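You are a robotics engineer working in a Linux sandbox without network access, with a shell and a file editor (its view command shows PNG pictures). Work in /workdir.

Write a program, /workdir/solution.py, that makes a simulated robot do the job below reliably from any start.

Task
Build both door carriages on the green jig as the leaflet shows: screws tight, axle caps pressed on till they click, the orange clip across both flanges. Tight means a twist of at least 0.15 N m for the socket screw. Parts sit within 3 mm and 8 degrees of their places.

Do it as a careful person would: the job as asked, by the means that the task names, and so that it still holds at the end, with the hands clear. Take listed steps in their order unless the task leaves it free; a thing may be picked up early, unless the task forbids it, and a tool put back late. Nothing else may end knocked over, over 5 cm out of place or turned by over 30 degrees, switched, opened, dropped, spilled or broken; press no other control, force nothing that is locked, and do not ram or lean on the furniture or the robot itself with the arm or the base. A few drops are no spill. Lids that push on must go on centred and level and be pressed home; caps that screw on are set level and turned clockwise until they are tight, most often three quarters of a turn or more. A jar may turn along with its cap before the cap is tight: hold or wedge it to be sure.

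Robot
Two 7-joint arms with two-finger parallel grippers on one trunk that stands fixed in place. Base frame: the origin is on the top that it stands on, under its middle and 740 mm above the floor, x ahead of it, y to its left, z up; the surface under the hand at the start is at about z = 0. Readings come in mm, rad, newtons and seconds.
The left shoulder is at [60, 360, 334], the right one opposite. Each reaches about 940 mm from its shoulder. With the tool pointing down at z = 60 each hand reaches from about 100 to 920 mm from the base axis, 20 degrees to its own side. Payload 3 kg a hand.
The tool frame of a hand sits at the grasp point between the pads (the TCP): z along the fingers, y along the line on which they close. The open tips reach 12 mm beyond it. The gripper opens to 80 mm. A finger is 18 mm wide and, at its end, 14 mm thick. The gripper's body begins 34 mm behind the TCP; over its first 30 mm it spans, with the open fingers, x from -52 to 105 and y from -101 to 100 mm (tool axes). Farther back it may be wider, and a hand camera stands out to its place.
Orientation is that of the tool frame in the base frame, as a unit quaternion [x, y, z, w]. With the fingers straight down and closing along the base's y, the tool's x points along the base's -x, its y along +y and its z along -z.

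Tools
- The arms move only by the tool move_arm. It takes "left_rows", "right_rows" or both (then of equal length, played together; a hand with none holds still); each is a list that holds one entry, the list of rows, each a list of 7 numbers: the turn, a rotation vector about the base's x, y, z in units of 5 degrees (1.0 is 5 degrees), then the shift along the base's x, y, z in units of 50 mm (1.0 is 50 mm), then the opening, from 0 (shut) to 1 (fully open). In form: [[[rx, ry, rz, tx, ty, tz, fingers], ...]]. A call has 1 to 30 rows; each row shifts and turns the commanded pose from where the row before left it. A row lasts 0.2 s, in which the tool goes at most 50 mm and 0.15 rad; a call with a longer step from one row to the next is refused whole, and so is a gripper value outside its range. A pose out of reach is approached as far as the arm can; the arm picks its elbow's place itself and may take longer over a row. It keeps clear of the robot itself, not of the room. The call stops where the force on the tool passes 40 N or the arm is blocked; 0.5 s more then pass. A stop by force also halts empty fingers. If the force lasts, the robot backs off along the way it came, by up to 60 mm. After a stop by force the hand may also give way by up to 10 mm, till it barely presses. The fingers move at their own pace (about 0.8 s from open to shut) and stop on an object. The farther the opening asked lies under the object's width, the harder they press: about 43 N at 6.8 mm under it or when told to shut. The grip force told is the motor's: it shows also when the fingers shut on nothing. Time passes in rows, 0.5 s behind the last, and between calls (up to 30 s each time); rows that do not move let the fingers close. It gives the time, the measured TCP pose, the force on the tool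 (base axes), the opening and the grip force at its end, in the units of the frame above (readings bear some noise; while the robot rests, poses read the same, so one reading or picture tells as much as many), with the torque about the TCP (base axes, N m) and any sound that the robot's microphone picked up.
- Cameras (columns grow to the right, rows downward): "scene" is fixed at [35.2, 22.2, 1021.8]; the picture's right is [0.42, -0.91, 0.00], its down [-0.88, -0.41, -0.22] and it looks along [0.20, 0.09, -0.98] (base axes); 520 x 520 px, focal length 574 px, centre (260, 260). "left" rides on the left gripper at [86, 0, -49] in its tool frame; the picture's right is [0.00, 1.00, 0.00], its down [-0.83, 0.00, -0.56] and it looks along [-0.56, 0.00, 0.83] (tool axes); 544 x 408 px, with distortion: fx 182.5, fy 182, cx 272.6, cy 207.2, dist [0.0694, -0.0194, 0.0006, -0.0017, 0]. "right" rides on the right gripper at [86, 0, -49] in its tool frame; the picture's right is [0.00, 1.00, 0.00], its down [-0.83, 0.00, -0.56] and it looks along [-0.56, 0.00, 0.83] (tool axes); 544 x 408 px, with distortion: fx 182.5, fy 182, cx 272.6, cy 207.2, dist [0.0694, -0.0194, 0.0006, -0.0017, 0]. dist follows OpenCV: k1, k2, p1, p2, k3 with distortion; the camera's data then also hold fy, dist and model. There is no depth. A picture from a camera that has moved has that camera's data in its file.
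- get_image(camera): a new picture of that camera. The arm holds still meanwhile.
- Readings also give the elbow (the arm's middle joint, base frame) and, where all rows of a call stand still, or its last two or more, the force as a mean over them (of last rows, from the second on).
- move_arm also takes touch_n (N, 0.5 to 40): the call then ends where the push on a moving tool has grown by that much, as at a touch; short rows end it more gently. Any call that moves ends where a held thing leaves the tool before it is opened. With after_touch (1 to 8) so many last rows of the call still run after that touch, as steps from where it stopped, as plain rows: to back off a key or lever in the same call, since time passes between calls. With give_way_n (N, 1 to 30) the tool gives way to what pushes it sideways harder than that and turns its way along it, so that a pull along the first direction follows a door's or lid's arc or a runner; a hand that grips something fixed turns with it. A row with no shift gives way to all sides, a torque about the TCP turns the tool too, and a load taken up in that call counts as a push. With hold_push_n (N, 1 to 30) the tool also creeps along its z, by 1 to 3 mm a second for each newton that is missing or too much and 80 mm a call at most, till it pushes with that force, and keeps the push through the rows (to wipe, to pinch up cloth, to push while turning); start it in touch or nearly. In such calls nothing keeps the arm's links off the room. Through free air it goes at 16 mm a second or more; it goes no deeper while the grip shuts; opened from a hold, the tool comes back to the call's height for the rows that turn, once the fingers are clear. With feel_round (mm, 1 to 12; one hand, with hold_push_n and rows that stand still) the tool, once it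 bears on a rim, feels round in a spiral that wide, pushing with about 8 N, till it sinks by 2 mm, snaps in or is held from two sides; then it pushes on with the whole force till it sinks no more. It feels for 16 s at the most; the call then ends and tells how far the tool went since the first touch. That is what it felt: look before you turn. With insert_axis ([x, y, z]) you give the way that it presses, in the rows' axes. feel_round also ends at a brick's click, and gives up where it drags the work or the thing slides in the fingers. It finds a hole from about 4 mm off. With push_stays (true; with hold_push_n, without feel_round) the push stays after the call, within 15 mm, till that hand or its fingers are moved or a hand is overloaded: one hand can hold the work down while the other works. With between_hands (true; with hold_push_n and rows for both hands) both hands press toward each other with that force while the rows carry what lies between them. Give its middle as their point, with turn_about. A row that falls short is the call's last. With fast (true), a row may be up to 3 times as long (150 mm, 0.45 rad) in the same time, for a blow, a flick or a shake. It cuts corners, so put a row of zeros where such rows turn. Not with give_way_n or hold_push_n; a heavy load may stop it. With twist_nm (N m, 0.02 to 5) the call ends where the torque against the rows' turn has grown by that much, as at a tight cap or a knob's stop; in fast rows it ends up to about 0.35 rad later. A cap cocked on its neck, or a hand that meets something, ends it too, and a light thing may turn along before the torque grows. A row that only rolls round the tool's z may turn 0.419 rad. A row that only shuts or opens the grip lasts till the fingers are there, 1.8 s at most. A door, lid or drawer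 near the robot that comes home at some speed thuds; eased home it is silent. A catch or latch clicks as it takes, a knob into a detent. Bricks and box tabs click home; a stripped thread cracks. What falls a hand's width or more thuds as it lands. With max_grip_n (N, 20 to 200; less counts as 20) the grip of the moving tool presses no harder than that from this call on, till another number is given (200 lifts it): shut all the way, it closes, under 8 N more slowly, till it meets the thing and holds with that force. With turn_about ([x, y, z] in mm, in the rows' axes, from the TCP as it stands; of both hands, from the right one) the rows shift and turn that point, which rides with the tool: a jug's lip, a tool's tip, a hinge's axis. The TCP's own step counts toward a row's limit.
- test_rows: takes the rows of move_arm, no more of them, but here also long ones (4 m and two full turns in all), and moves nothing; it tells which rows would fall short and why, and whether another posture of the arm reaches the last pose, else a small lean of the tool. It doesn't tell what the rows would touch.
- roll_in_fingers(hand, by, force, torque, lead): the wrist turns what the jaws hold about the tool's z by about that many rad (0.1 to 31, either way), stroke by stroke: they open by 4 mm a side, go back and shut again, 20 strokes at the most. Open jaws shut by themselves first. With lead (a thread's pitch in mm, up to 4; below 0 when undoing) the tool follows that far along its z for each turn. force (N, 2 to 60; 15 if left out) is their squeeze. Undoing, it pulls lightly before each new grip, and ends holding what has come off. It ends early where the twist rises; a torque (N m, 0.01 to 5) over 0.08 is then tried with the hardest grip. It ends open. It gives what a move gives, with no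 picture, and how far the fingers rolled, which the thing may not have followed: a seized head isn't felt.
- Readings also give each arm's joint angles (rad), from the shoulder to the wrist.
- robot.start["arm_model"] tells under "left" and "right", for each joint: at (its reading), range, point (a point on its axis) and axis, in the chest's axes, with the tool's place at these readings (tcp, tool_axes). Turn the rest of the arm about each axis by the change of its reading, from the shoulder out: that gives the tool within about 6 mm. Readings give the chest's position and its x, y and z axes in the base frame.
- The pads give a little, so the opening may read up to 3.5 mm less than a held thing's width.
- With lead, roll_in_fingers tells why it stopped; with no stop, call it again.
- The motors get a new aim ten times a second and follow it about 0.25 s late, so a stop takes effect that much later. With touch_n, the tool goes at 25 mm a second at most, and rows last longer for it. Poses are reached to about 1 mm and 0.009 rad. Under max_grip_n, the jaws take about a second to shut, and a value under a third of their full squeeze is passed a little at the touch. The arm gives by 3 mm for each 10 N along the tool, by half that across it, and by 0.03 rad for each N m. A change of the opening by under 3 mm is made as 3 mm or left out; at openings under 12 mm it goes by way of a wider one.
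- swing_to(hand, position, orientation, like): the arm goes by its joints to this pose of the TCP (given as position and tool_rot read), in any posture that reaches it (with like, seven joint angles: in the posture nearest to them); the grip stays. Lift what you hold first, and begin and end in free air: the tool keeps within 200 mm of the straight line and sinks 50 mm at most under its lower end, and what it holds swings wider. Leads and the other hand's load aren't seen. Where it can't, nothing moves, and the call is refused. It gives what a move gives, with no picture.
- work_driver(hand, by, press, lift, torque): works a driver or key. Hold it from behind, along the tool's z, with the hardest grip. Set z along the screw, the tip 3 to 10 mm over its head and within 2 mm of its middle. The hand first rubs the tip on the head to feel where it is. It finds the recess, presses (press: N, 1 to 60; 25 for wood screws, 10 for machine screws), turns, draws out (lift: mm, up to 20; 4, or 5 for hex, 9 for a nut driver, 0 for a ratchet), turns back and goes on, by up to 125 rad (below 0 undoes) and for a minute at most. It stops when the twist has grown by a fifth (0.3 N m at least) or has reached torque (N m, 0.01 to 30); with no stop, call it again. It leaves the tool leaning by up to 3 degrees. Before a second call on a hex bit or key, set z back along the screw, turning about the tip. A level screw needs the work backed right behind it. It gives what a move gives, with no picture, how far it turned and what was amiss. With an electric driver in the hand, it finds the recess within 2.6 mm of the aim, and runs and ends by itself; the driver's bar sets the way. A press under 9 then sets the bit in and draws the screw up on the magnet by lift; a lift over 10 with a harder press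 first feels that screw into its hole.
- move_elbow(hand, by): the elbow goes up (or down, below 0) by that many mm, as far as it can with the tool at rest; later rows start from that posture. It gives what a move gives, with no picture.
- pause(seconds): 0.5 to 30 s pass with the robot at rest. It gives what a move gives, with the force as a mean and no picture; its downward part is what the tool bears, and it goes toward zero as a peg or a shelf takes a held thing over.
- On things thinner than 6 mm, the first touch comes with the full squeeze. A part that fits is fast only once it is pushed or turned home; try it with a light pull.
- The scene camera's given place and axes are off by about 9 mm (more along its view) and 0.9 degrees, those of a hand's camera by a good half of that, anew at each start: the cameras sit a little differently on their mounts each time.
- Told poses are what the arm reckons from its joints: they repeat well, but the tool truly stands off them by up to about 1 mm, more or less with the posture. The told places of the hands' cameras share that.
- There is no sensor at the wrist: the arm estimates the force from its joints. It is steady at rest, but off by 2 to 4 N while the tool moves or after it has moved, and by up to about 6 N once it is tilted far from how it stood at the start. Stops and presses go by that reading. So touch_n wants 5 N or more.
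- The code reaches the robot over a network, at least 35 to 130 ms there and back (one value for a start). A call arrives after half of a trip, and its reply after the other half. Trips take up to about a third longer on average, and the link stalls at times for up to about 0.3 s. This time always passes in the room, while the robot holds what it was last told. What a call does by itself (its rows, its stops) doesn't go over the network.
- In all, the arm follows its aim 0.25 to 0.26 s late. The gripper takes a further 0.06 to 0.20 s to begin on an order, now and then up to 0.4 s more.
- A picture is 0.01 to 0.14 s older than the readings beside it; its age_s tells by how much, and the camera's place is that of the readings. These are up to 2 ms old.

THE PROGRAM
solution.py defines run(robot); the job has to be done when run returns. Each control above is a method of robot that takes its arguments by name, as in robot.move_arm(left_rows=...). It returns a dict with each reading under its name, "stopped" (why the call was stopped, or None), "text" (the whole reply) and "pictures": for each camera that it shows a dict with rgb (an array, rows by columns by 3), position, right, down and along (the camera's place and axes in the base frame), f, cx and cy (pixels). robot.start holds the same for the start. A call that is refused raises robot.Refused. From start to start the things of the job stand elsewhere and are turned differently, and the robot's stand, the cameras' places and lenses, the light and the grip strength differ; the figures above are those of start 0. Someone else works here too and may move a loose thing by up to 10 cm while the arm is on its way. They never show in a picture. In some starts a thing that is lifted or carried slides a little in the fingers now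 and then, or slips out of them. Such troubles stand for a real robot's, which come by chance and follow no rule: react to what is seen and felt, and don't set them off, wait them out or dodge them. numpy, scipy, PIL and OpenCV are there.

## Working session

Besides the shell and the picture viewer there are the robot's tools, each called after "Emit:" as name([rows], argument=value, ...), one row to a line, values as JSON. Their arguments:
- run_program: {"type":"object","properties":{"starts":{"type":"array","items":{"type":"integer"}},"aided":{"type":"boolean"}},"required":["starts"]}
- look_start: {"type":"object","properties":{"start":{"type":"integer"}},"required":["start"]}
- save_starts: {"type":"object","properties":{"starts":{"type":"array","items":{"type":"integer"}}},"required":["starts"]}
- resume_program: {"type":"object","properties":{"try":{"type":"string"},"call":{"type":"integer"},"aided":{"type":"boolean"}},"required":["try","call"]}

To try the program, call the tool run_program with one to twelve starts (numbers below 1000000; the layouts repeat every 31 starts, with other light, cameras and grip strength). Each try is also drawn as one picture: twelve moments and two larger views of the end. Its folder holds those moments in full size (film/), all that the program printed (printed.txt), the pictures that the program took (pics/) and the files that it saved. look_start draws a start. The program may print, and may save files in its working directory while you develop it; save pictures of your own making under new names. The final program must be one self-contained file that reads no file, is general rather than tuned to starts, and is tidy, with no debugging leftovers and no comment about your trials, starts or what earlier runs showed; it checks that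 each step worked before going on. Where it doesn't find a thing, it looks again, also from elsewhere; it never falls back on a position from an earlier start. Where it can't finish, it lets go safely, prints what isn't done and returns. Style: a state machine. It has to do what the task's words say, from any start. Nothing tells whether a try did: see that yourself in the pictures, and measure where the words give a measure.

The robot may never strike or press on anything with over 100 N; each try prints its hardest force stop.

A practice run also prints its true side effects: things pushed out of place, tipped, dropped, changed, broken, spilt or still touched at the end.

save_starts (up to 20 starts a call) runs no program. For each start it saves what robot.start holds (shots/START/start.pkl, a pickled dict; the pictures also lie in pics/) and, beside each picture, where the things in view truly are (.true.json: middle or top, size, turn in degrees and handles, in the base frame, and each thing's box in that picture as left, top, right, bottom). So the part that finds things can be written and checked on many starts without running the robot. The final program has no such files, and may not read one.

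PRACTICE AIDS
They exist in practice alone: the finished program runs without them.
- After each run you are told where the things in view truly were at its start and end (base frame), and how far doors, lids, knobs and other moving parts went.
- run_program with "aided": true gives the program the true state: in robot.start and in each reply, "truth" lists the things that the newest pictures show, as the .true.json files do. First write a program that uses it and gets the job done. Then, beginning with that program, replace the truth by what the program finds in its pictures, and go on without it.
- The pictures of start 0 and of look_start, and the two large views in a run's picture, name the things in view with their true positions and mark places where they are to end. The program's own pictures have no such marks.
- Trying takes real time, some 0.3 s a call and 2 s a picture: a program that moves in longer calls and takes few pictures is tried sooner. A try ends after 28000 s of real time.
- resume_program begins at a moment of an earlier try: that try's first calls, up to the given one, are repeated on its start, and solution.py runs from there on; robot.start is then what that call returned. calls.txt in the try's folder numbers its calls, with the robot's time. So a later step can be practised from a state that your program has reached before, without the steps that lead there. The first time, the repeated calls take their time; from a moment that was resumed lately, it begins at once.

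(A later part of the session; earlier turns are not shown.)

```bash
cd /workdir; ls; wc -l src/*.py dev/*.py; cat src/10_head.py src/20_shapes.py src/25_things.py
```

```text
dev
pics
runs
shots
solution.py
src
start0
tmp
    92 src/10_head.py
   115 src/20_shapes.py
    42 src/25_things.py
   193 src/30_camera.py
   229 src/40_sight.py
   110 src/50_chain.py
   186 src/55_room.py
   235 src/60_arm.py
   260 src/70_plan.py
    31 dev/base0.py
    74 dev/base1.py
    73 dev/cal0.py
    31 dev/cam0.py
    38 dev/data.py
    27 dev/dims.py
   101 dev/fit0.py
    14 dev/fit1.py
    18 dev/kin0.py
    24 dev/lay.py
    27 dev/meas0.py
    10 dev/mont.py
     8 dev/smont.py
    21 dev/survey0.py
    19 dev/why.py
  1978 total
"""Builds two sliding-door carriages on the green jig with a two-armed robot.

A state machine surveys the table with the hand cameras and then works through the leaflet: brackets,
blocks, screws, wheels, caps, clip.  Each part is looked at, picked, measured in the fingers, fitted by
touch and checked.  Lengths are in mm, forces in N, and poses are 4 x 4 matrices in the base frame.
"""
import itertools
from dataclasses import dataclass, field
from functools import cached_property

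import cv2
import numpy as np
from scipy.optimize import least_squares
from scipy.spatial.transform import Rotation

cv2.setNumThreads(1)

UP = np.array([0.0, 0.0, 1.0])


class Trouble(Exception):
    """A step did not go as planned; the state machine looks again and retries."""


# ---------------------------------------------------------------------------------------------- frames

def frame(x=0.0, y=0.0, z=0.0, yaw=0.0, pitch=0.0, roll=0.0):
    """Pose from a position and angles in degrees about z, then the new y, then the new x."""
    a, b, c = np.radians([yaw, pitch, roll])
    ca, sa, cb, sb, cc, sc = np.cos(a), np.sin(a), np.cos(b), np.sin(b), np.cos(c), np.sin(c)
    return np.array([[ca * cb, ca * sb * sc - sa * cc, ca * sb * cc + sa * sc, x],
                     [sa * cb, sa * sb * sc + ca * cc, sa * sb * cc - ca * sc, y],
                     [-sb, cb * sc, cb * cc, z],
                     [0.0, 0.0, 0.0, 1.0]])


def tool_frame(x, y, z, yaw=0.0, tilt=0.0):
    """Tool pose with the fingers down; the camera looks toward yaw, and a positive tilt raises it."""
    return frame(x, y, z, yaw, 180.0 + tilt)


def rigid(position, rotation):
    pose = np.eye(4)
    pose[:3, :3], pose[:3, 3] = rotation, position
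    return pose


def inverse(pose):
    return rigid(-pose[:3, :3].T @ pose[:3, 3], pose[:3, :3].T)


def carry(pose, points):
    """Points given in the frame (or the stack of frames) pose, in the frame that pose is given in."""
    return np.asarray(points, float) @ np.swapaxes(pose[..., :3, :3], -1, -2) + (
        pose[:3, 3] if pose.ndim == 2 else pose[:, None, :3, 3])


def shifted(pose, by):
    moved = pose.copy()
    moved[..., :3, 3] += by
    return moved


def turn_between(start, goal):
    """Rotation vector, in base axes, that takes the one orientation to the other."""
    return Rotation.from_matrix(goal[..., :3, :3] @ np.swapaxes(start[..., :3, :3], -1, -2)).as_rotvec()


def gap(a, b):
    """Distance in mm and angle in degrees between two poses."""
    return norm(a[:3, 3] - b[:3, 3]), np.degrees(norm(turn_between(a, b)))


def between(start, goal, step, turn):
    """Poses on the straight way to goal, at most step mm and turn rad apart."""
    shift, spin = goal[:3, 3] - start[:3, 3], turn_between(start, goal)
    count = max(1, int(np.ceil(max(norm(shift) / step, norm(spin) / turn))))
    return [rigid(start[:3, 3] + shift * s, Rotation.from_rotvec(spin * s).as_matrix() @ start[:3, :3])
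            for s in np.arange(1, count + 1) / count]


def heading(pose):
    return np.degrees(np.arctan2(pose[1, 0], pose[0, 0]))


def norm(vectors):
    return np.linalg.norm(vectors, axis=-1)


def unit(vectors):
    return vectors / np.maximum(norm(vectors), 1e-9)[..., None]


# ---------------------------------------------------------------------------------------------- shapes

class Box:
    """A box along the axes of its part."""

    def __init__(self, low, high):
        self.low, self.high = np.array(low, float), np.array(high, float)
        points, tangents = [], []
        for axis in range(3):
            count = int(np.clip((self.high - self.low)[axis] / 3, 2, 16))
            others = [(axis + 1) % 3, (axis + 2) % 3]
            for corner in itertools.product(*np.c_[self.low, self.high][others]):
                edge = np.empty((count, 3))
                edge[:, axis] = np.linspace(self.low[axis], self.high[axis], 2 * count + 1)[1::2]
                edge[:, others] = corner
                points.append(edge)
                tangents.append(np.tile(np.eye(3)[axis], (count, 1)))
        self.outline = np.vstack(points), np.vstack(tangents)
        self.corners = np.array(list(itertools.product(*np.c_[self.low, self.high])))

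    def edges(self, eye):
        """Points on the edges, and the edges' directions there."""
        return self.outline

    def distance(self, points):
        beyond = np.abs(points - (self.low + self.high) / 2) - (self.high - self.low) / 2
        return norm(np.maximum(beyond, 0)) + np.minimum(beyond.max(-1), 0)

    def hides(self, points, eye):
        """Which of the points the shape hides from the eye."""
        rays = eye - points + 1e-9
        first, second = (self.low + 0.05 - points) / rays, (self.high - 0.05 - points) / rays
        enter, leave = np.minimum(first, second).max(1), np.maximum(first, second).min(1)
        return (enter < leave) & (leave > 0) & (enter < 1)


class Cylinder:
    """A cylinder along the z axis of its part."""

    def __init__(self, x, y, radius, bottom, top):
        self.centre, self.radius, self.bottom, self.top = np.array([x, y], float), radius, bottom, top
        angles = np.linspace(0, 2 * np.pi, 4 * int(np.clip(radius * 0.8, 3, 8)), endpoint=False)
        self.spokes = np.c_[np.cos(angles), np.sin(angles)]
        self.corners = np.vstack([self.rim(bottom)[0], self.rim(top)[0]])

    def rim(self, height):
        level = np.zeros(len(self.spokes))
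        return (np.c_[self.centre + self.radius * self.spokes, level + height],
                np.c_[-self.spokes[:, 1], self.spokes[:, 0], level])

    def edges(self, eye):
        toward = eye[:2] - self.centre
        spread = np.arccos(min(self.radius / max(norm(toward), 1e-6), 1))
        heights = np.linspace(self.bottom, self.top, 2 * int(np.clip((self.top - self.bottom) / 2, 1, 8)) + 1)[1::2]
        pieces = [self.rim(self.bottom), self.rim(self.top)]
        for angle in np.arctan2(toward[1], toward[0]) + np.array([spread, -spread]):
            foot = self.centre + self.radius * np.array([np.cos(angle), np.sin(angle)])
            pieces.append((np.c_[np.tile(foot, (len(heights), 1)), heights], np.tile(UP, (len(heights), 1))))
        return tuple(np.vstack(column) for column in zip(*pieces))

    def distance(self, points):
        across = norm(points[..., :2] - self.centre) - self.radius
        along = np.abs(points[..., 2] - (self.bottom + self.top) / 2) - (self.top - self.bottom) / 2
        return np.hypot(np.maximum(across, 0), np.maximum(along, 0)) + np.minimum(np.maximum(across, along), 0)

    def hides(self, points, eye):
        rays, offsets = eye - points + 1e-9, points[:, :2] - self.centre
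        a, b = (rays[:, :2] ** 2).sum(1), (offsets * rays[:, :2]).sum(1)
        square = b * b - a * ((offsets ** 2).sum(1) - (self.radius - 0.05) ** 2)
        root = np.sqrt(np.maximum(square, 0))
        first = (self.bottom + 0.05 - points[:, 2]) / rays[:, 2]
        second = (self.top - 0.05 - points[:, 2]) / rays[:, 2]
        enter = np.maximum((-b - root) / a, np.minimum(first, second))
        leave = np.minimum((-b + root) / a, np.maximum(first, second))
        return (square > 0) & (enter < leave) & (leave > 0) & (enter < 1)


class Kind:
    """What a thing is made of: solids, and rings (x, y, radius, height) that show on its faces."""

    def __init__(self, name, solids, rings=(), colour=None, period=360, margin=0.0):
        self.name, self.solids, self.colour, self.margin = name, solids, colour, margin
        self.period = period                    # the turn about its z after which it looks the same; 0 if round
        self.rings = [Cylinder(x, y, radius, z, z).rim(z) for x, y, radius, z in rings]
        self.corners = np.vstack([solid.corners for solid in solids])
        self.middle = (self.corners.min(0) + self.corners.max(0)) / 2
        self.radius = norm(self.corners - self.middle).max()
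        self.skin = np.vstack([solid.edges(self.middle + 1000)[0] for solid in solids])

    def distance(self, points):
        return np.min([solid.distance(points) for solid in self.solids], 0) - self.margin


@dataclass(eq=False)
class Thing:
    kind: Kind
    pose: np.ndarray
    doubt: float = 0.0                          # how far off the pose may be, in mm

    @property
    def middle(self):
        return carry(self.pose, self.kind.middle)

    @property
    def skin(self):
        return carry(self.pose, self.kind.skin)

    def distance(self, points):
        return self.kind.distance(carry(inverse(self.pose), points))

    def hides(self, points, eye):
        """Which of the points it hides from the eye."""
        local = carry(inverse(self.pose), np.vstack([points, eye]))
        return np.any([solid.hides(local[:-1], local[-1]) for solid in self.kind.solids], 0)

# ---------------------------------------------------------------------------------------------- things

BOTH = (-1, 1)
BRACKET = Kind('bracket', [Box((-56, -29.5, 0), (56, 33.5, 4)), Box((-56, -33.5, 0), (56, -29.5, 26)),
                           Cylinder(0, 15.5, 2.2, 4, 10)]
               + [Cylinder(37 * side, 15.5, 7, 4, 6) for side in BOTH]
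               + [Cylinder(37 * side, 15.5, 4, 6, 25.3) for side in BOTH]
               + [Box((12.5 * side - 1, -18.5, 4), (12.5 * side + 1, -6.5, 8)) for side in BOTH],
               [(-40, -14.5, 3.3, 4), (40, -14.5, 3.3, 4), (0, -6.5, 4, 4)], 'grey')
BLOCK = Kind('block', [Box((-11, -25.5, 0), (11, 17.5, 14)), Box((-11, 17.5, 0), (11, 25.5, 22))],
             [(0, -13.5, 4.5, 14), (0, 8.5, 3, 14)], 'blue')
SCREW = Kind('screw', [Cylinder(0, 0, 4, 0, 18), Cylinder(0, 0, 6.5, 18, 26)], [], 'black', 0)
WHEEL = Kind('wheel', [Cylinder(0, 0, 16.8, 0, 2.6), Cylinder(0, 0, 13, 2.6, 10), Cylinder(0, 0, 16.8, 10, 11.6)],
             [(0, 0, 8.5, 11.6), (0, 0, 3.9, 11.6)], 'grey', 0)
CAP = Kind('cap', [Cylinder(0, 0, 7.8, 0, 10.2)], [(0, 0, 6.6, 11.7)], 'red', 0)
CLIP = Kind('clip', [Box((-44.8, -6.8, 0), (44.8, 6.8, 17.7))], [], 'orange', 180)

JIG = Kind('jig', [Box((-149.7, -52.2, 0), (149.7, 52.2, 17.6))]
           + [Cylinder(x, -13.5, 2.4, 17.6, 26.8) for x in (-115, -35, 35, 115)], [], 'green', 180)
TABS = Kind('jig tabs', [Box((150, -12, 0), (174, 12, 5)), Box((-174, -12, 0), (-150, 12, 5))])
KEY = Kind('key', [Box((-10.2, -35, 81.6), (10.2, 35, 100.6))], [], 'red', 180, margin=4)
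HOLDER = Kind('key holder', [Box((-125, -35, 0), (25, 35, 32)), Cylinder(0, 0, 3, 32, 82)], [], 'wood', margin=1)
LEAFLET = Kind('leaflet', [Box((0, -210, 0), (4, 210, 297))], [], 'paper', margin=6)
LEAN = frame(pitch=27)
STAND = Kind('leaflet stand', [Box((5, -205, 0), (193, 205, 6)), Box((50, -190, 0), (150, 190, 100))], margin=3)
WALL = Kind('back wall', [Box((195, -900, 0), (240, 900, 230))], margin=10)

POST = Kind('post', [Cylinder(0, 0, 50, 0, 90), Box((-125, -26, 88), (82, 26, 118))], margin=3)
MAST = Kind('mast', [Cylinder(0, 0, 25, 0, 950)], margin=14)
FOOT = Kind('arm base', [Cylinder(0, 0, 74, 0, 120), Box((-155, -96, 0), (-5, 96, 90)), Cylinder(0, 0, 60, 0, 300)],
            margin=25)

LEVEL = np.eye(4)
RESTS = {                       # the ways that a part lies, each with the turn after which it looks the same
    BRACKET: [(LEVEL, 360)],
    BLOCK: [(LEVEL, 360)],
    CLIP: [(LEVEL, 180)],
    WHEEL: [(LEVEL, 0)],
    CAP: [(LEVEL, 0)],
    SCREW: [(frame(z=2.9, pitch=79), 360)],
}
```

```bash
cd /workdir; cat src/30_camera.py src/40_sight.py
```

```text
# --------------------------------------------------------------------------------------------- cameras

EYE = np.array([86.0, 0.0, -49.0])              # the hand camera in the tool frame
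PAD = np.array([-1.4, 46.0, 3.25])              # middle of the dark pad of a fully open finger, in the tool frame
MOUNT_PLAY = np.array([6, 6, 9, 0.008, 0.008, 0.008])      # how far a camera may sit off its told place and axes
FINGER_PIECES = [np.array([(x * side, y, z) for x, y, z in piece for side in (-1, 1)], float) for piece in (
    [(8, 0.5, 11.5), (7, 14, 12), (9, 0.5, -6.5), (9, 16.5, -3)],
    [(9, 4, -7), (9, 17, -3), (11, 10, -24), (11, 26.5, -24)],
    [(11, 6, -23), (11, 26, -23), (11, 3, -36), (11, 27, -36)])]
BODY_EDGE = np.array([19.0, 0.0, -33.0])        # the gripper's body hides the picture from this point down


class Camera:
    """What has been learnt about one hand camera."""

    def __init__(self):
        self.offset = np.zeros(6)               # shift and turn from the told pose, in the camera's axes
        self.fingers = np.eye(4)                # where the fingers truly are in the told tool frame
        self.shift = np.zeros(3)                # from this arm's told places to those that both arms share
        self.tint = None                        # log(red / green) and log(green / blue) of the bare table

    @property
    def mount(self):
        return mount_pose(self.offset)

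    def calibrate(self, views):
        """Finds the camera's true mount from the finger pads and from flecks of the table seen in several views."""
        pads = find_pads(views)
        self.adjust(views, pads, np.empty((0, 6)))
        spots = np.array([(x, y, 0) for x in range(80, 480, 8) for y in range(-440, 440, 8)], float)
        logs = np.log(np.vstack([view.sample(view.rgb, spots[view.shows(spots)]) for view in views]) + 1.0)
        self.tint = np.median(logs[:, :2] - logs[:, 1:], 0)
        for reach in (12, 4):
            self.adjust(views, pads, match_flecks(views, reach))

    def adjust(self, views, pads, matches):
        told, first = np.array([view.told for view in views]), views[0]
        ends = [(told[matches[:, k].astype(int)], first.rays(matches[:, 2 + 2 * k:4 + 2 * k])) for k in (0, 1)]
        tool = inverse(first.told) @ first.told_tool
        pad_rays = unit(first.rays(pads))

        def pads_off(offset):
            seen = carry(inverse(mount_pose(offset)) @ tool, [PAD * [1, -1, 1], PAD])
            return pad_rays * norm(seen)[:, None] - seen

        def misfit(offset):
            spots = []
            for poses, rays in ends:
                poses = poses @ mount_pose(offset)
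                ways = np.einsum('nij,nj->ni', poses[:, :3, :3], rays)
                spots.append(poses[:, :2, 3] - ways[:, :2] * poses[:, 2:3, 3] / ways[:, 2:])
            return np.r_[(spots[0] - spots[1]).ravel(), 0.4 * pads_off(offset).ravel(), 0.3 * offset / MOUNT_PLAY]

        for loss in ('soft_l1', 'cauchy'):
            self.offset = least_squares(misfit, self.offset, loss=loss, f_scale=0.5, x_scale=MOUNT_PLAY).x
        self.fingers = frame(*pads_off(self.offset).mean(0) @ (inverse(self.mount) @ tool)[:3, :3])
        for view in views:
            view.remount()


def mount_pose(offset):
    return rigid(offset[:3], Rotation.from_rotvec(offset[3:]).as_matrix())


class View:
    """One picture of a hand camera, with the pose of the tool that took it."""

    def __init__(self, camera, picture, told_tool, opening, others=()):
        self.camera, self.rgb, self.told_tool, self.opening = camera, np.asarray(picture['rgb']), told_tool, opening
        self.others = others                    # balls that cover the other arm
        axes = np.array([picture['right'], picture['down'], picture['along']], float).T
        self.told = rigid(picture['position'], Rotation.from_matrix(axes).as_matrix())
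        self.lens = np.array([[picture['f'], 0, picture['cx'] - 0.5], [0, picture['fy'], picture['cy'] - 0.5],
                              [0, 0, 1.0]])
        self.distortion = np.array(picture['dist'], float)
        self.size = np.array(self.rgb.shape[1::-1])
        self.remount()

    @cached_property
    def smooth(self):
        return cv2.GaussianBlur(np.float32(self.rgb), (0, 0), 0.6)

    @cached_property
    def colours(self):
        return {name: np.uint8(255 * fit) for name, fit in sort_colours(self).items()}

    def colour(self, name):
        return self.colours[name] / np.float32(255)

    def remount(self):
        self.pose = shifted(self.told @ self.camera.mount, self.camera.shift)
        self.tool = shifted(self.told_tool @ self.camera.fingers, self.camera.shift)
        self.eye = self.pose[:3, 3]
        hand = np.zeros(self.rgb.shape[:2], np.uint8)
        for piece, side in itertools.product(FINGER_PIECES, (-1, 1)):
            self.paint(hand, carry(self.tool, (piece + [0, self.opening / 2, 0]) * [1, side, 1]))
        hand[int(self.project(carry(self.tool, BODY_EDGE))[1]):] = 1
        hand[[0, -1]] = hand[:, [0, -1]] = 1
        self.open = 1 - cv2.dilate(hand, np.ones((5, 5)))          # 1 where the gripper does not hide the room

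    def paint(self, mask, corners):
        """Fills the outline of a convex body."""
        outline = cv2.convexHull(np.round(self.project(corners) * 8).astype(np.int32))
        cv2.fillConvexPoly(mask, outline, 1, shift=3)

    def depth(self, points):
        return (points - self.eye) @ self.pose[:3, 2]

    def project(self, points):
        """Column and row of points in the base frame; points far outside the view land outside the picture."""
        local = (points - self.eye) @ self.pose[:3, :3]
        depth = np.maximum(local[..., 2], np.hypot(local[..., 0], local[..., 1]) / 2.2 + 1e-6)
        x, y = local[..., 0] / depth, local[..., 1] / depth
        k1, k2, p1, p2, k3 = self.distortion
        square = x * x + y * y
        swell = 1 + square * (k1 + square * (k2 + square * k3))
        bent = np.stack([x * swell + 2 * p1 * x * y + p2 * (square + 2 * x * x),
                         y * swell + 2 * p2 * x * y + p1 * (square + 2 * y * y)], -1)
        return bent * self.lens.diagonal()[:2] + self.lens[:2, 2]

    def rays(self, pixels):
        """Directions of pixels in the camera's axes."""
        pixels = np.asarray(pixels, float).reshape(-1, 1, 2)
        if not len(pixels):
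            return np.empty((0, 3))
        flat = cv2.undistortPointsIter(pixels, self.lens, self.distortion, None, None, (3, 40, 1e-6))[:, 0]
        return np.c_[flat, np.ones(len(flat))]

    def land(self, pixels, height):
        """Where the rays of pixels come down to a height."""
        ways = self.rays(pixels) @ self.pose[:3, :3].T
        return self.eye + ways * (height - self.eye[2]) / np.minimum(ways[:, 2:], -1e-3)

    def sample(self, image, points):
        columns, rows = np.clip(np.round(self.project(points)), 0, self.size - 1).astype(int).T
        return image[rows, columns]

    def shows(self, points):
        """Which points lie inside the picture and are not behind the gripper."""
        return self.sample(self.open, points) > 0


def find_pads(views):
    """Middles of the two dark finger pads, which keep their place in all views of the open gripper."""
    grey = np.median([view.rgb.max(2) for view in views], 0)
    found = []
    for side in (-1, 1):
        column, row = views[0].project(carry(views[0].tool, PAD * [1, side, 1])).astype(int)
        window = grey[row - 50:row + 45, column - 50:column + 50]
        level = (np.percentile(window, 3) + 0.45 * np.median(window)) / 1.45
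        _, _, stats, middles = cv2.connectedComponentsWithStats((window < level).astype(np.uint8))
        found.append(middles[1 + np.argmax(stats[1:, cv2.CC_STAT_AREA])] + [column - 50, row - 50])
    return np.array(found)


def flatten(view, spots):
    """The table at a grid of spots, as if seen from straight above: its fine grain, and where that shows well."""
    pixels = view.project(spots).astype(np.float32)
    logs = np.log(cv2.GaussianBlur(view.rgb, (0, 0), 2) + np.float32(1))
    bare = np.abs(logs[..., :2] - logs[..., 1:] - view.camera.tint).max(2) < 0.08
    usable = cv2.remap(view.open & bare, pixels, None, cv2.INTER_NEAREST)
    usable &= view.depth(spots) < np.cbrt(view.eye[2] * 420 ** 2)
    grey = cv2.remap(np.log(view.rgb.mean(2, np.float32) + 5), pixels, None, cv2.INTER_CUBIC)
    return (cv2.GaussianBlur(grey, (0, 0), 1.2) - cv2.GaussianBlur(grey, (0, 0), 5),
            cv2.erode(usable, np.ones((23, 23)), borderValue=0))


def match_flecks(views, reach):
    """Rows of (view, other view, pixel in the one, pixel in the other) that show the same fleck of the table."""
    middle = np.mean([view.eye[1] for view in views])
    spots = np.dstack(np.meshgrid(np.arange(0.0, 580), np.arange(-440, 440) + middle, 0, indexing='ij'))
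    flats = [flatten(view, spots) for view in views]
    half, rows = 10 + reach, []
    for first, (grain, usable) in enumerate(flats):
        flecks = cv2.goodFeaturesToTrack(grain, 70, 0.03, 14, mask=usable, blockSize=7)
        for j, i in ([] if flecks is None else flecks[:, 0].astype(int)):
            for second in range(first + 1, len(views)):
                area = flats[second][0][max(i - half, 0):i + half + 1, max(j - half, 0):j + half + 1]
                if not flats[second][1][i, j] or area.shape != (2 * half + 1, 2 * half + 1):
                    continue
                fit = cv2.matchTemplate(area, grain[i - 10:i + 11, j - 10:j + 11], cv2.TM_CCOEFF_NORMED)
                a, b = np.unravel_index(fit.argmax(), fit.shape)
                if fit[a, b] > 0.8 and min(a, b) > 0 and max(a, b) < 2 * reach:
                    shift = [a + peak(*fit[a - 1:a + 2, b]) - reach, b + peak(*fit[a, b - 1:b + 2]) - reach, 0]
                    rows.append([first, second, *views[first].project(spots[i, j]),
                                 *views[second].project(spots[i, j] + shift)])
    return np.array(rows).reshape(-1, 6)


def peak(before, top, after):
    """Where the top of a parabola through three values lies, from the middle one."""
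    return 0.5 * (before - after) / np.minimum(before - 2 * top + after, -1e-9)

# ----------------------------------------------------------------------------------------------- sight

ON_TOP = np.array([4.0, 4.0, 0.01, 1e-4, 1e-4, 0.15])      # play in mm and rad of a thing that rests on a level top


def ramp(values, none, full):
    return np.clip((values - none) / (full - none), 0, 1)


def sort_colours(view):
    """For each colour of the job, how well each pixel fits it (0 to 1), judged against the bare table."""
    logs = np.log(view.smooth + 3)
    red, yellow = np.moveaxis(logs[..., :2] - logs[..., 1:] - np.float32(view.camera.tint), 2, 0)
    bare = (np.abs(red) < 0.06) & (np.abs(yellow) < 0.06) & (view.open > 0)
    light = view.smooth.max(2)
    light /= np.median(light[bare]) if bare.sum() > 3000 else 160
    blue, green = ramp(yellow, -0.3, -0.46), ramp(red - yellow, -0.1, -0.24) * ramp(red, -0.14, -0.3)
    crimson = ramp(0.35 * red - yellow, -0.02, 0.06)
    plain = (1 - blue) * (1 - green) * ramp(red, 0.45, 0.3)
    return {'blue': blue, 'green': green, 'paper': ramp(red + yellow, -0.06, -0.16),
            'red': ramp(red, 0.18, 0.48) * crimson * ramp(light, 0.2, 0.3),
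            'orange': ramp(red, 0.17, 0.31) * (1 - crimson) * ramp(light, 0.2, 0.3),
            'wood': ramp(red + yellow, 0.03, 0.1),
            'grey': ramp(red + yellow, -0.08, -0.24) * plain * ramp(light, 0.2, 0.35),
            'black': ramp(light, 0.55, 0.3) * np.maximum(plain, ramp(light, 0.2, 0.12))}


def cover(view, things, margin=0):
    """Mask of the pixels that the things take up, and of margin pixels around them."""
    mask = np.zeros_like(view.open)
    for thing in things:
        for solid in thing.kind.solids:
            points = carry(thing.pose, np.vstack([solid.corners, solid.edges(np.full(3, 1000.0))[0]]))
            points = points[view.depth(points) > 10]
            if len(points):
                view.paint(mask, points)
    return cv2.dilate(mask, np.ones((2 * margin + 1,) * 2))


class Window:
    """A square piece of a picture, scaled so that outlines of one kind of thing are cheap to try in it."""

    def __init__(self, view, kind, colour, usable, middle, slack):
        self.view, self.kind = view, kind
        radius = 1.1 * norm(view.project(middle + kind.radius * ROUND) - view.project(middle)).max()
        self.scale = min(26 / radius, 2.0)
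        self.rim = int(np.ceil(max(3, 2.5 * self.scale)))
        self.half, self.slack = int(radius * self.scale) + self.rim + 1, int(slack * self.scale) + 1
        self.centre = view.project(middle)
        warp = np.c_[np.eye(2) * self.scale, self.half + self.slack - self.centre * self.scale]
        size = (2 * (self.half + self.slack) + 1,) * 2
        self.known = cv2.warpAffine(np.float32(usable), warp, size)
        self.votes = cv2.warpAffine((2 * colour - 1) * usable, warp, size)

    def stencil(self, pose):
        """Weights that are positive inside the thing's outline and negative on a band around it."""
        inside = np.zeros((2 * self.half + 1,) * 2, np.uint8)
        pixels = (self.view.project(carry(pose, self.kind.corners)) - self.centre) * self.scale + self.half
        ends = np.cumsum([len(solid.corners) for solid in self.kind.solids])[:-1]
        for piece in np.split(np.round(pixels * 8).astype(np.int32), ends):
            cv2.fillConvexPoly(inside, cv2.convexHull(piece), 1, shift=3)
        band = cv2.dilate(inside, cv2.getStructuringElement(cv2.MORPH_ELLIPSE, (2 * self.rim + 1,) * 2)) - inside
        return np.float32(inside / max(inside.sum(), 1) - band / max(band.sum(), 1)) / 2

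    def slide(self, pose):
        """The best score of the outline anywhere in the window, and the pixel that the thing's middle is then at."""
        scores = cv2.matchTemplate(self.votes, self.stencil(pose), cv2.TM_CCORR)
        _, best, _, place = cv2.minMaxLoc(scores)
        return best, self.view.project(carry(pose, self.kind.middle)) + (np.array(place) - self.slack) / self.scale

    def rate(self, pose):
        """How well the colour fills the outline and ends at it (1 at best), and the share of it that is in view."""
        stencil, inner = self.stencil(pose), slice(self.slack, -self.slack)
        shown = (np.abs(stencil) * self.known[inner, inner]).sum()
        return (stencil * self.votes[inner, inner]).sum() / max(shown, 0.2), shown


ROUND = unit(np.array([way for way in itertools.product((-1, 0, 1), repeat=3) if any(way)], float))


def rate(view, thing, usable):
    return Window(view, thing.kind, view.colour(thing.kind.colour), usable, thing.middle, 0).rate(thing.pose)


def search(view, kind, rest, period, colour, usable, spot, slack):
    """Poses, near the spot of the thing's middle, at which its outline best fits the colour; one for each half turn."""
    def posed(middle, yaw):
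        pose = frame(yaw=yaw) @ rest
        return shifted(pose, middle - carry(pose, kind.middle))

    window = Window(view, kind, colour, usable, spot, slack)
    yaws = np.arange(0, period, 15.0) if period else np.zeros(1)
    results = [window.slide(posed(spot, yaw)) for yaw in yaws]
    best = int(np.argmax([score for score, _ in results]))
    if results[best][0] < 0.3:
        return []
    middle = view.land(results[best][1], spot[2])[0]
    window = Window(view, kind, colour, usable, middle, 4 + slack / 6)
    poses = []
    for flip in (0, 180) if period == 360 else (0,):
        near = yaws[best] + flip + (np.arange(-16, 17, 4.0) if period else np.zeros(1))
        (_, pixel), yaw = max(((window.slide(posed(middle, yaw)), yaw) for yaw in near), key=lambda pair: pair[0][0])
        poses.append(posed(view.land(pixel, spot[2])[0], yaw))
    return poses


def visible_edges(view, thing, blockers):
    """Points on the thing's edges that the view shows, and the edges' directions, in the thing's frame."""
    eye = carry(inverse(thing.pose), view.eye)
    pieces = [solid.edges(eye) for solid in thing.kind.solids] + thing.kind.rings
    points, tangents = (np.vstack(column) for column in zip(*pieces))
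    world = carry(thing.pose, points)
    shown = view.shows(world) & ~thing.hides(world, view.eye)
    sight = unit(thing.middle - view.eye)
    for other in blockers:
        if norm(np.cross(other.middle - view.eye, sight)) < other.kind.radius + thing.kind.radius:
            shown &= ~other.hides(world, view.eye)
    return points[shown], tangents[shown]


def find_edges(view, pixels, normals, reach):
    """How far along each normal the nearest strong edge of the picture lies, and a weight for it."""
    steps = np.arange(-reach - 0.75, reach + 0.76, 0.25)
    line = pixels[:, None] + steps[:, None] * normals[:, None]
    beside = normals[:, None, ::-1] * [-0.8, 0.8]
    profile = sum(cv2.remap(view.smooth, np.float32(line + beside * side), None, cv2.INTER_CUBIC) for side in BOTH) / 2
    slope, steps = norm(profile[:, 4:] - profile[:, :-4]), steps[2:-2]
    inner = slope[:, 1:-1]
    crests = inner * (inner >= slope[:, :-2]) * (inner >= slope[:, 2:])
    best, every = np.argmax(np.sqrt(crests) * np.exp(-0.7 * (steps[1:-1] / reach) ** 2), 1), np.arange(len(pixels))
    offsets = steps[best + 1] + 0.25 * peak(*(slope[every, best + k] for k in range(3))).clip(-1, 1)
    return offsets, ramp(crests[every, best], 6, 26)


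def find_outline(view, thing, pixels, normals, reach):
    """How far along each normal the thing's colour ends, and a weight that is 0 off its outline."""
    def read(image, steps):
        return cv2.remap(image, np.float32(pixels[:, None] + steps[:, None] * normals[:, None]), None, cv2.INTER_LINEAR)

    steps = np.arange(-reach - 1.5, reach + 1.51, 0.25)
    outward = np.round(read(np.float32(cover(view, [thing])), np.array([-1.8, 1.8])) @ [1, -1])
    sums = np.cumsum(read(2 * view.colour(thing.kind.colour) - 1, steps) * outward[:, None], 1)
    best, top = np.argmax(sums - 0.05 * np.abs(steps), 1), sums.max(1)
    return steps[best] + 0.125, ramp(np.minimum(top, top - sums[:, -1]), 0.5, 4)


def fit_edges(thing, views, play, blockers=(), axes=np.eye(3), rough=(), fine=(2.5, 1.5, 1.5)):
    """Moves the thing, within its play along and about the axes, until its edges lie on those in the views.

    It looks for the outline of its colour within the rough reaches (pixels), then for all its edges within the
    fine ones.  Gives the pose and the share of the edges that the pictures bear out.
    """
    pose, moved, support = thing.pose, np.zeros(6), 0.0
    for stage, reach in enumerate([*rough, *fine]):
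        if stage in (0, len(rough)):
            seen = [(view, *visible_edges(view, Thing(thing.kind, pose), blockers)) for view in views]
            seen = [entry for entry in seen if len(entry[1]) > 5]
        if not seen:
            return pose, 0.0
        middle, rows = carry(pose, thing.kind.middle), []
        for view, points, tangents in seen:
            world = carry(pose, points)
            ways = np.stack([tangents @ pose[:3, :3].T, *(np.broadcast_to(axis, world.shape) for axis in axes.T),
                             *(np.cross(axis, world - middle) for axis in axes.T)])
            pixels = view.project(world)
            flow = (view.project(world + 1e-3 * ways) - pixels) / 1e-3
            normals = unit(flow[0])[:, ::-1] * [-1, 1]
            found = (find_outline(view, Thing(thing.kind, pose), pixels, normals, reach) if stage < len(rough)
                     else find_edges(view, pixels, normals, reach))
            rows.append(((flow[1:] * normals).sum(2).T, *found))
        slopes, offsets, strengths = (np.concatenate(column) for column in zip(*rows))
        step = np.zeros(6)
        for _ in range(4):
            weights = strengths / (1 + ((offsets - slopes @ step) / (0.35 * reach)) ** 2)
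            step = np.linalg.solve((slopes.T * weights) @ slopes + np.diag(play ** -2.0),
                                   (slopes.T * weights) @ offsets - moved / play ** 2)
        turn = Rotation.from_rotvec(axes @ step[3:]).as_matrix()
        pose, moved = rigid(middle + axes @ step[:3] - turn @ middle, turn) @ pose, moved + step
        support = np.mean(strengths * np.exp(-((offsets - slopes @ step) / 0.8) ** 2))
    return pose, support


@dataclass
class Sighting:
    thing: Thing
    outline: float                              # how well the colour fits the outline
    shown: float                                # the share of the outline that is in view
    support: float                              # the share of the edges that the picture bears out

    @property
    def score(self):
        return self.outline + self.support

    @property
    def sound(self):
        return self.outline > 0.5 and self.shown > 0.55 and self.score > 0.9 and self.thing.doubt < 15


def spot_things(view, kind, rests, usable, ground, blockers=(), farthest=470):
    """All things of a kind that the view shows; rests are the ways it can lie, each with its period of yaw."""
    colour, usable, found = view.colour(kind.colour), usable.copy(), []
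    blobs = cv2.morphologyEx(np.uint8(colour > 0.5) & usable, cv2.MORPH_CLOSE, np.ones((3, 3)))
    count, labels, stats, centres = cv2.connectedComponentsWithStats(blobs)
    size = kind.corners.max(0) - kind.corners.min(0)
    for label in 1 + np.flatnonzero(stats[1:, cv2.CC_STAT_AREA] > 12):
        pixels = np.argwhere(labels == label)[:, ::-1]
        for _ in range(3):
            best, floor = None, ground(view, pixels.mean(0))
            for rest, period in rests:
                spot = view.land(pixels.mean(0), floor + carry(rest, kind.middle)[2])[0]
                reach = norm(spot - view.eye)
                area = np.prod(np.sort(size)[1:]) * (view.lens[0, 0] / max(view.depth(spot), 1)) ** 2
                if reach > farthest or view.eye[2] - spot[2] < 0.33 * reach or not 0.15 < len(pixels) / area < 5:
                    continue
                for pose in search(view, kind, rest, period, colour, usable, spot, np.ptp(pixels, axis=0).max() / 2.5):
                    pose, support = fit_edges(Thing(kind, pose), [view], ON_TOP, blockers, rough=(8, 4))
                    outline, shown = rate(view, Thing(kind, pose), usable)
                    thing = Thing(kind, pose, (reach / 200 / max(shown * min(2 * support, 1), 0.1)) ** 2)
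                    if ground(view, view.project(thing.middle)) == floor and (not best or outline + support > best.score):
                        best = Sighting(thing, outline, shown, support)
            if best is None or best.outline < 0.3 or best.shown < 0.4:
                break
            found.append(best)
            usable &= 1 - cover(view, [best.thing], 1)
            pixels = pixels[usable[pixels[:, 1], pixels[:, 0]] > 0]
            if len(pixels) < 12:
                break
    return found
```

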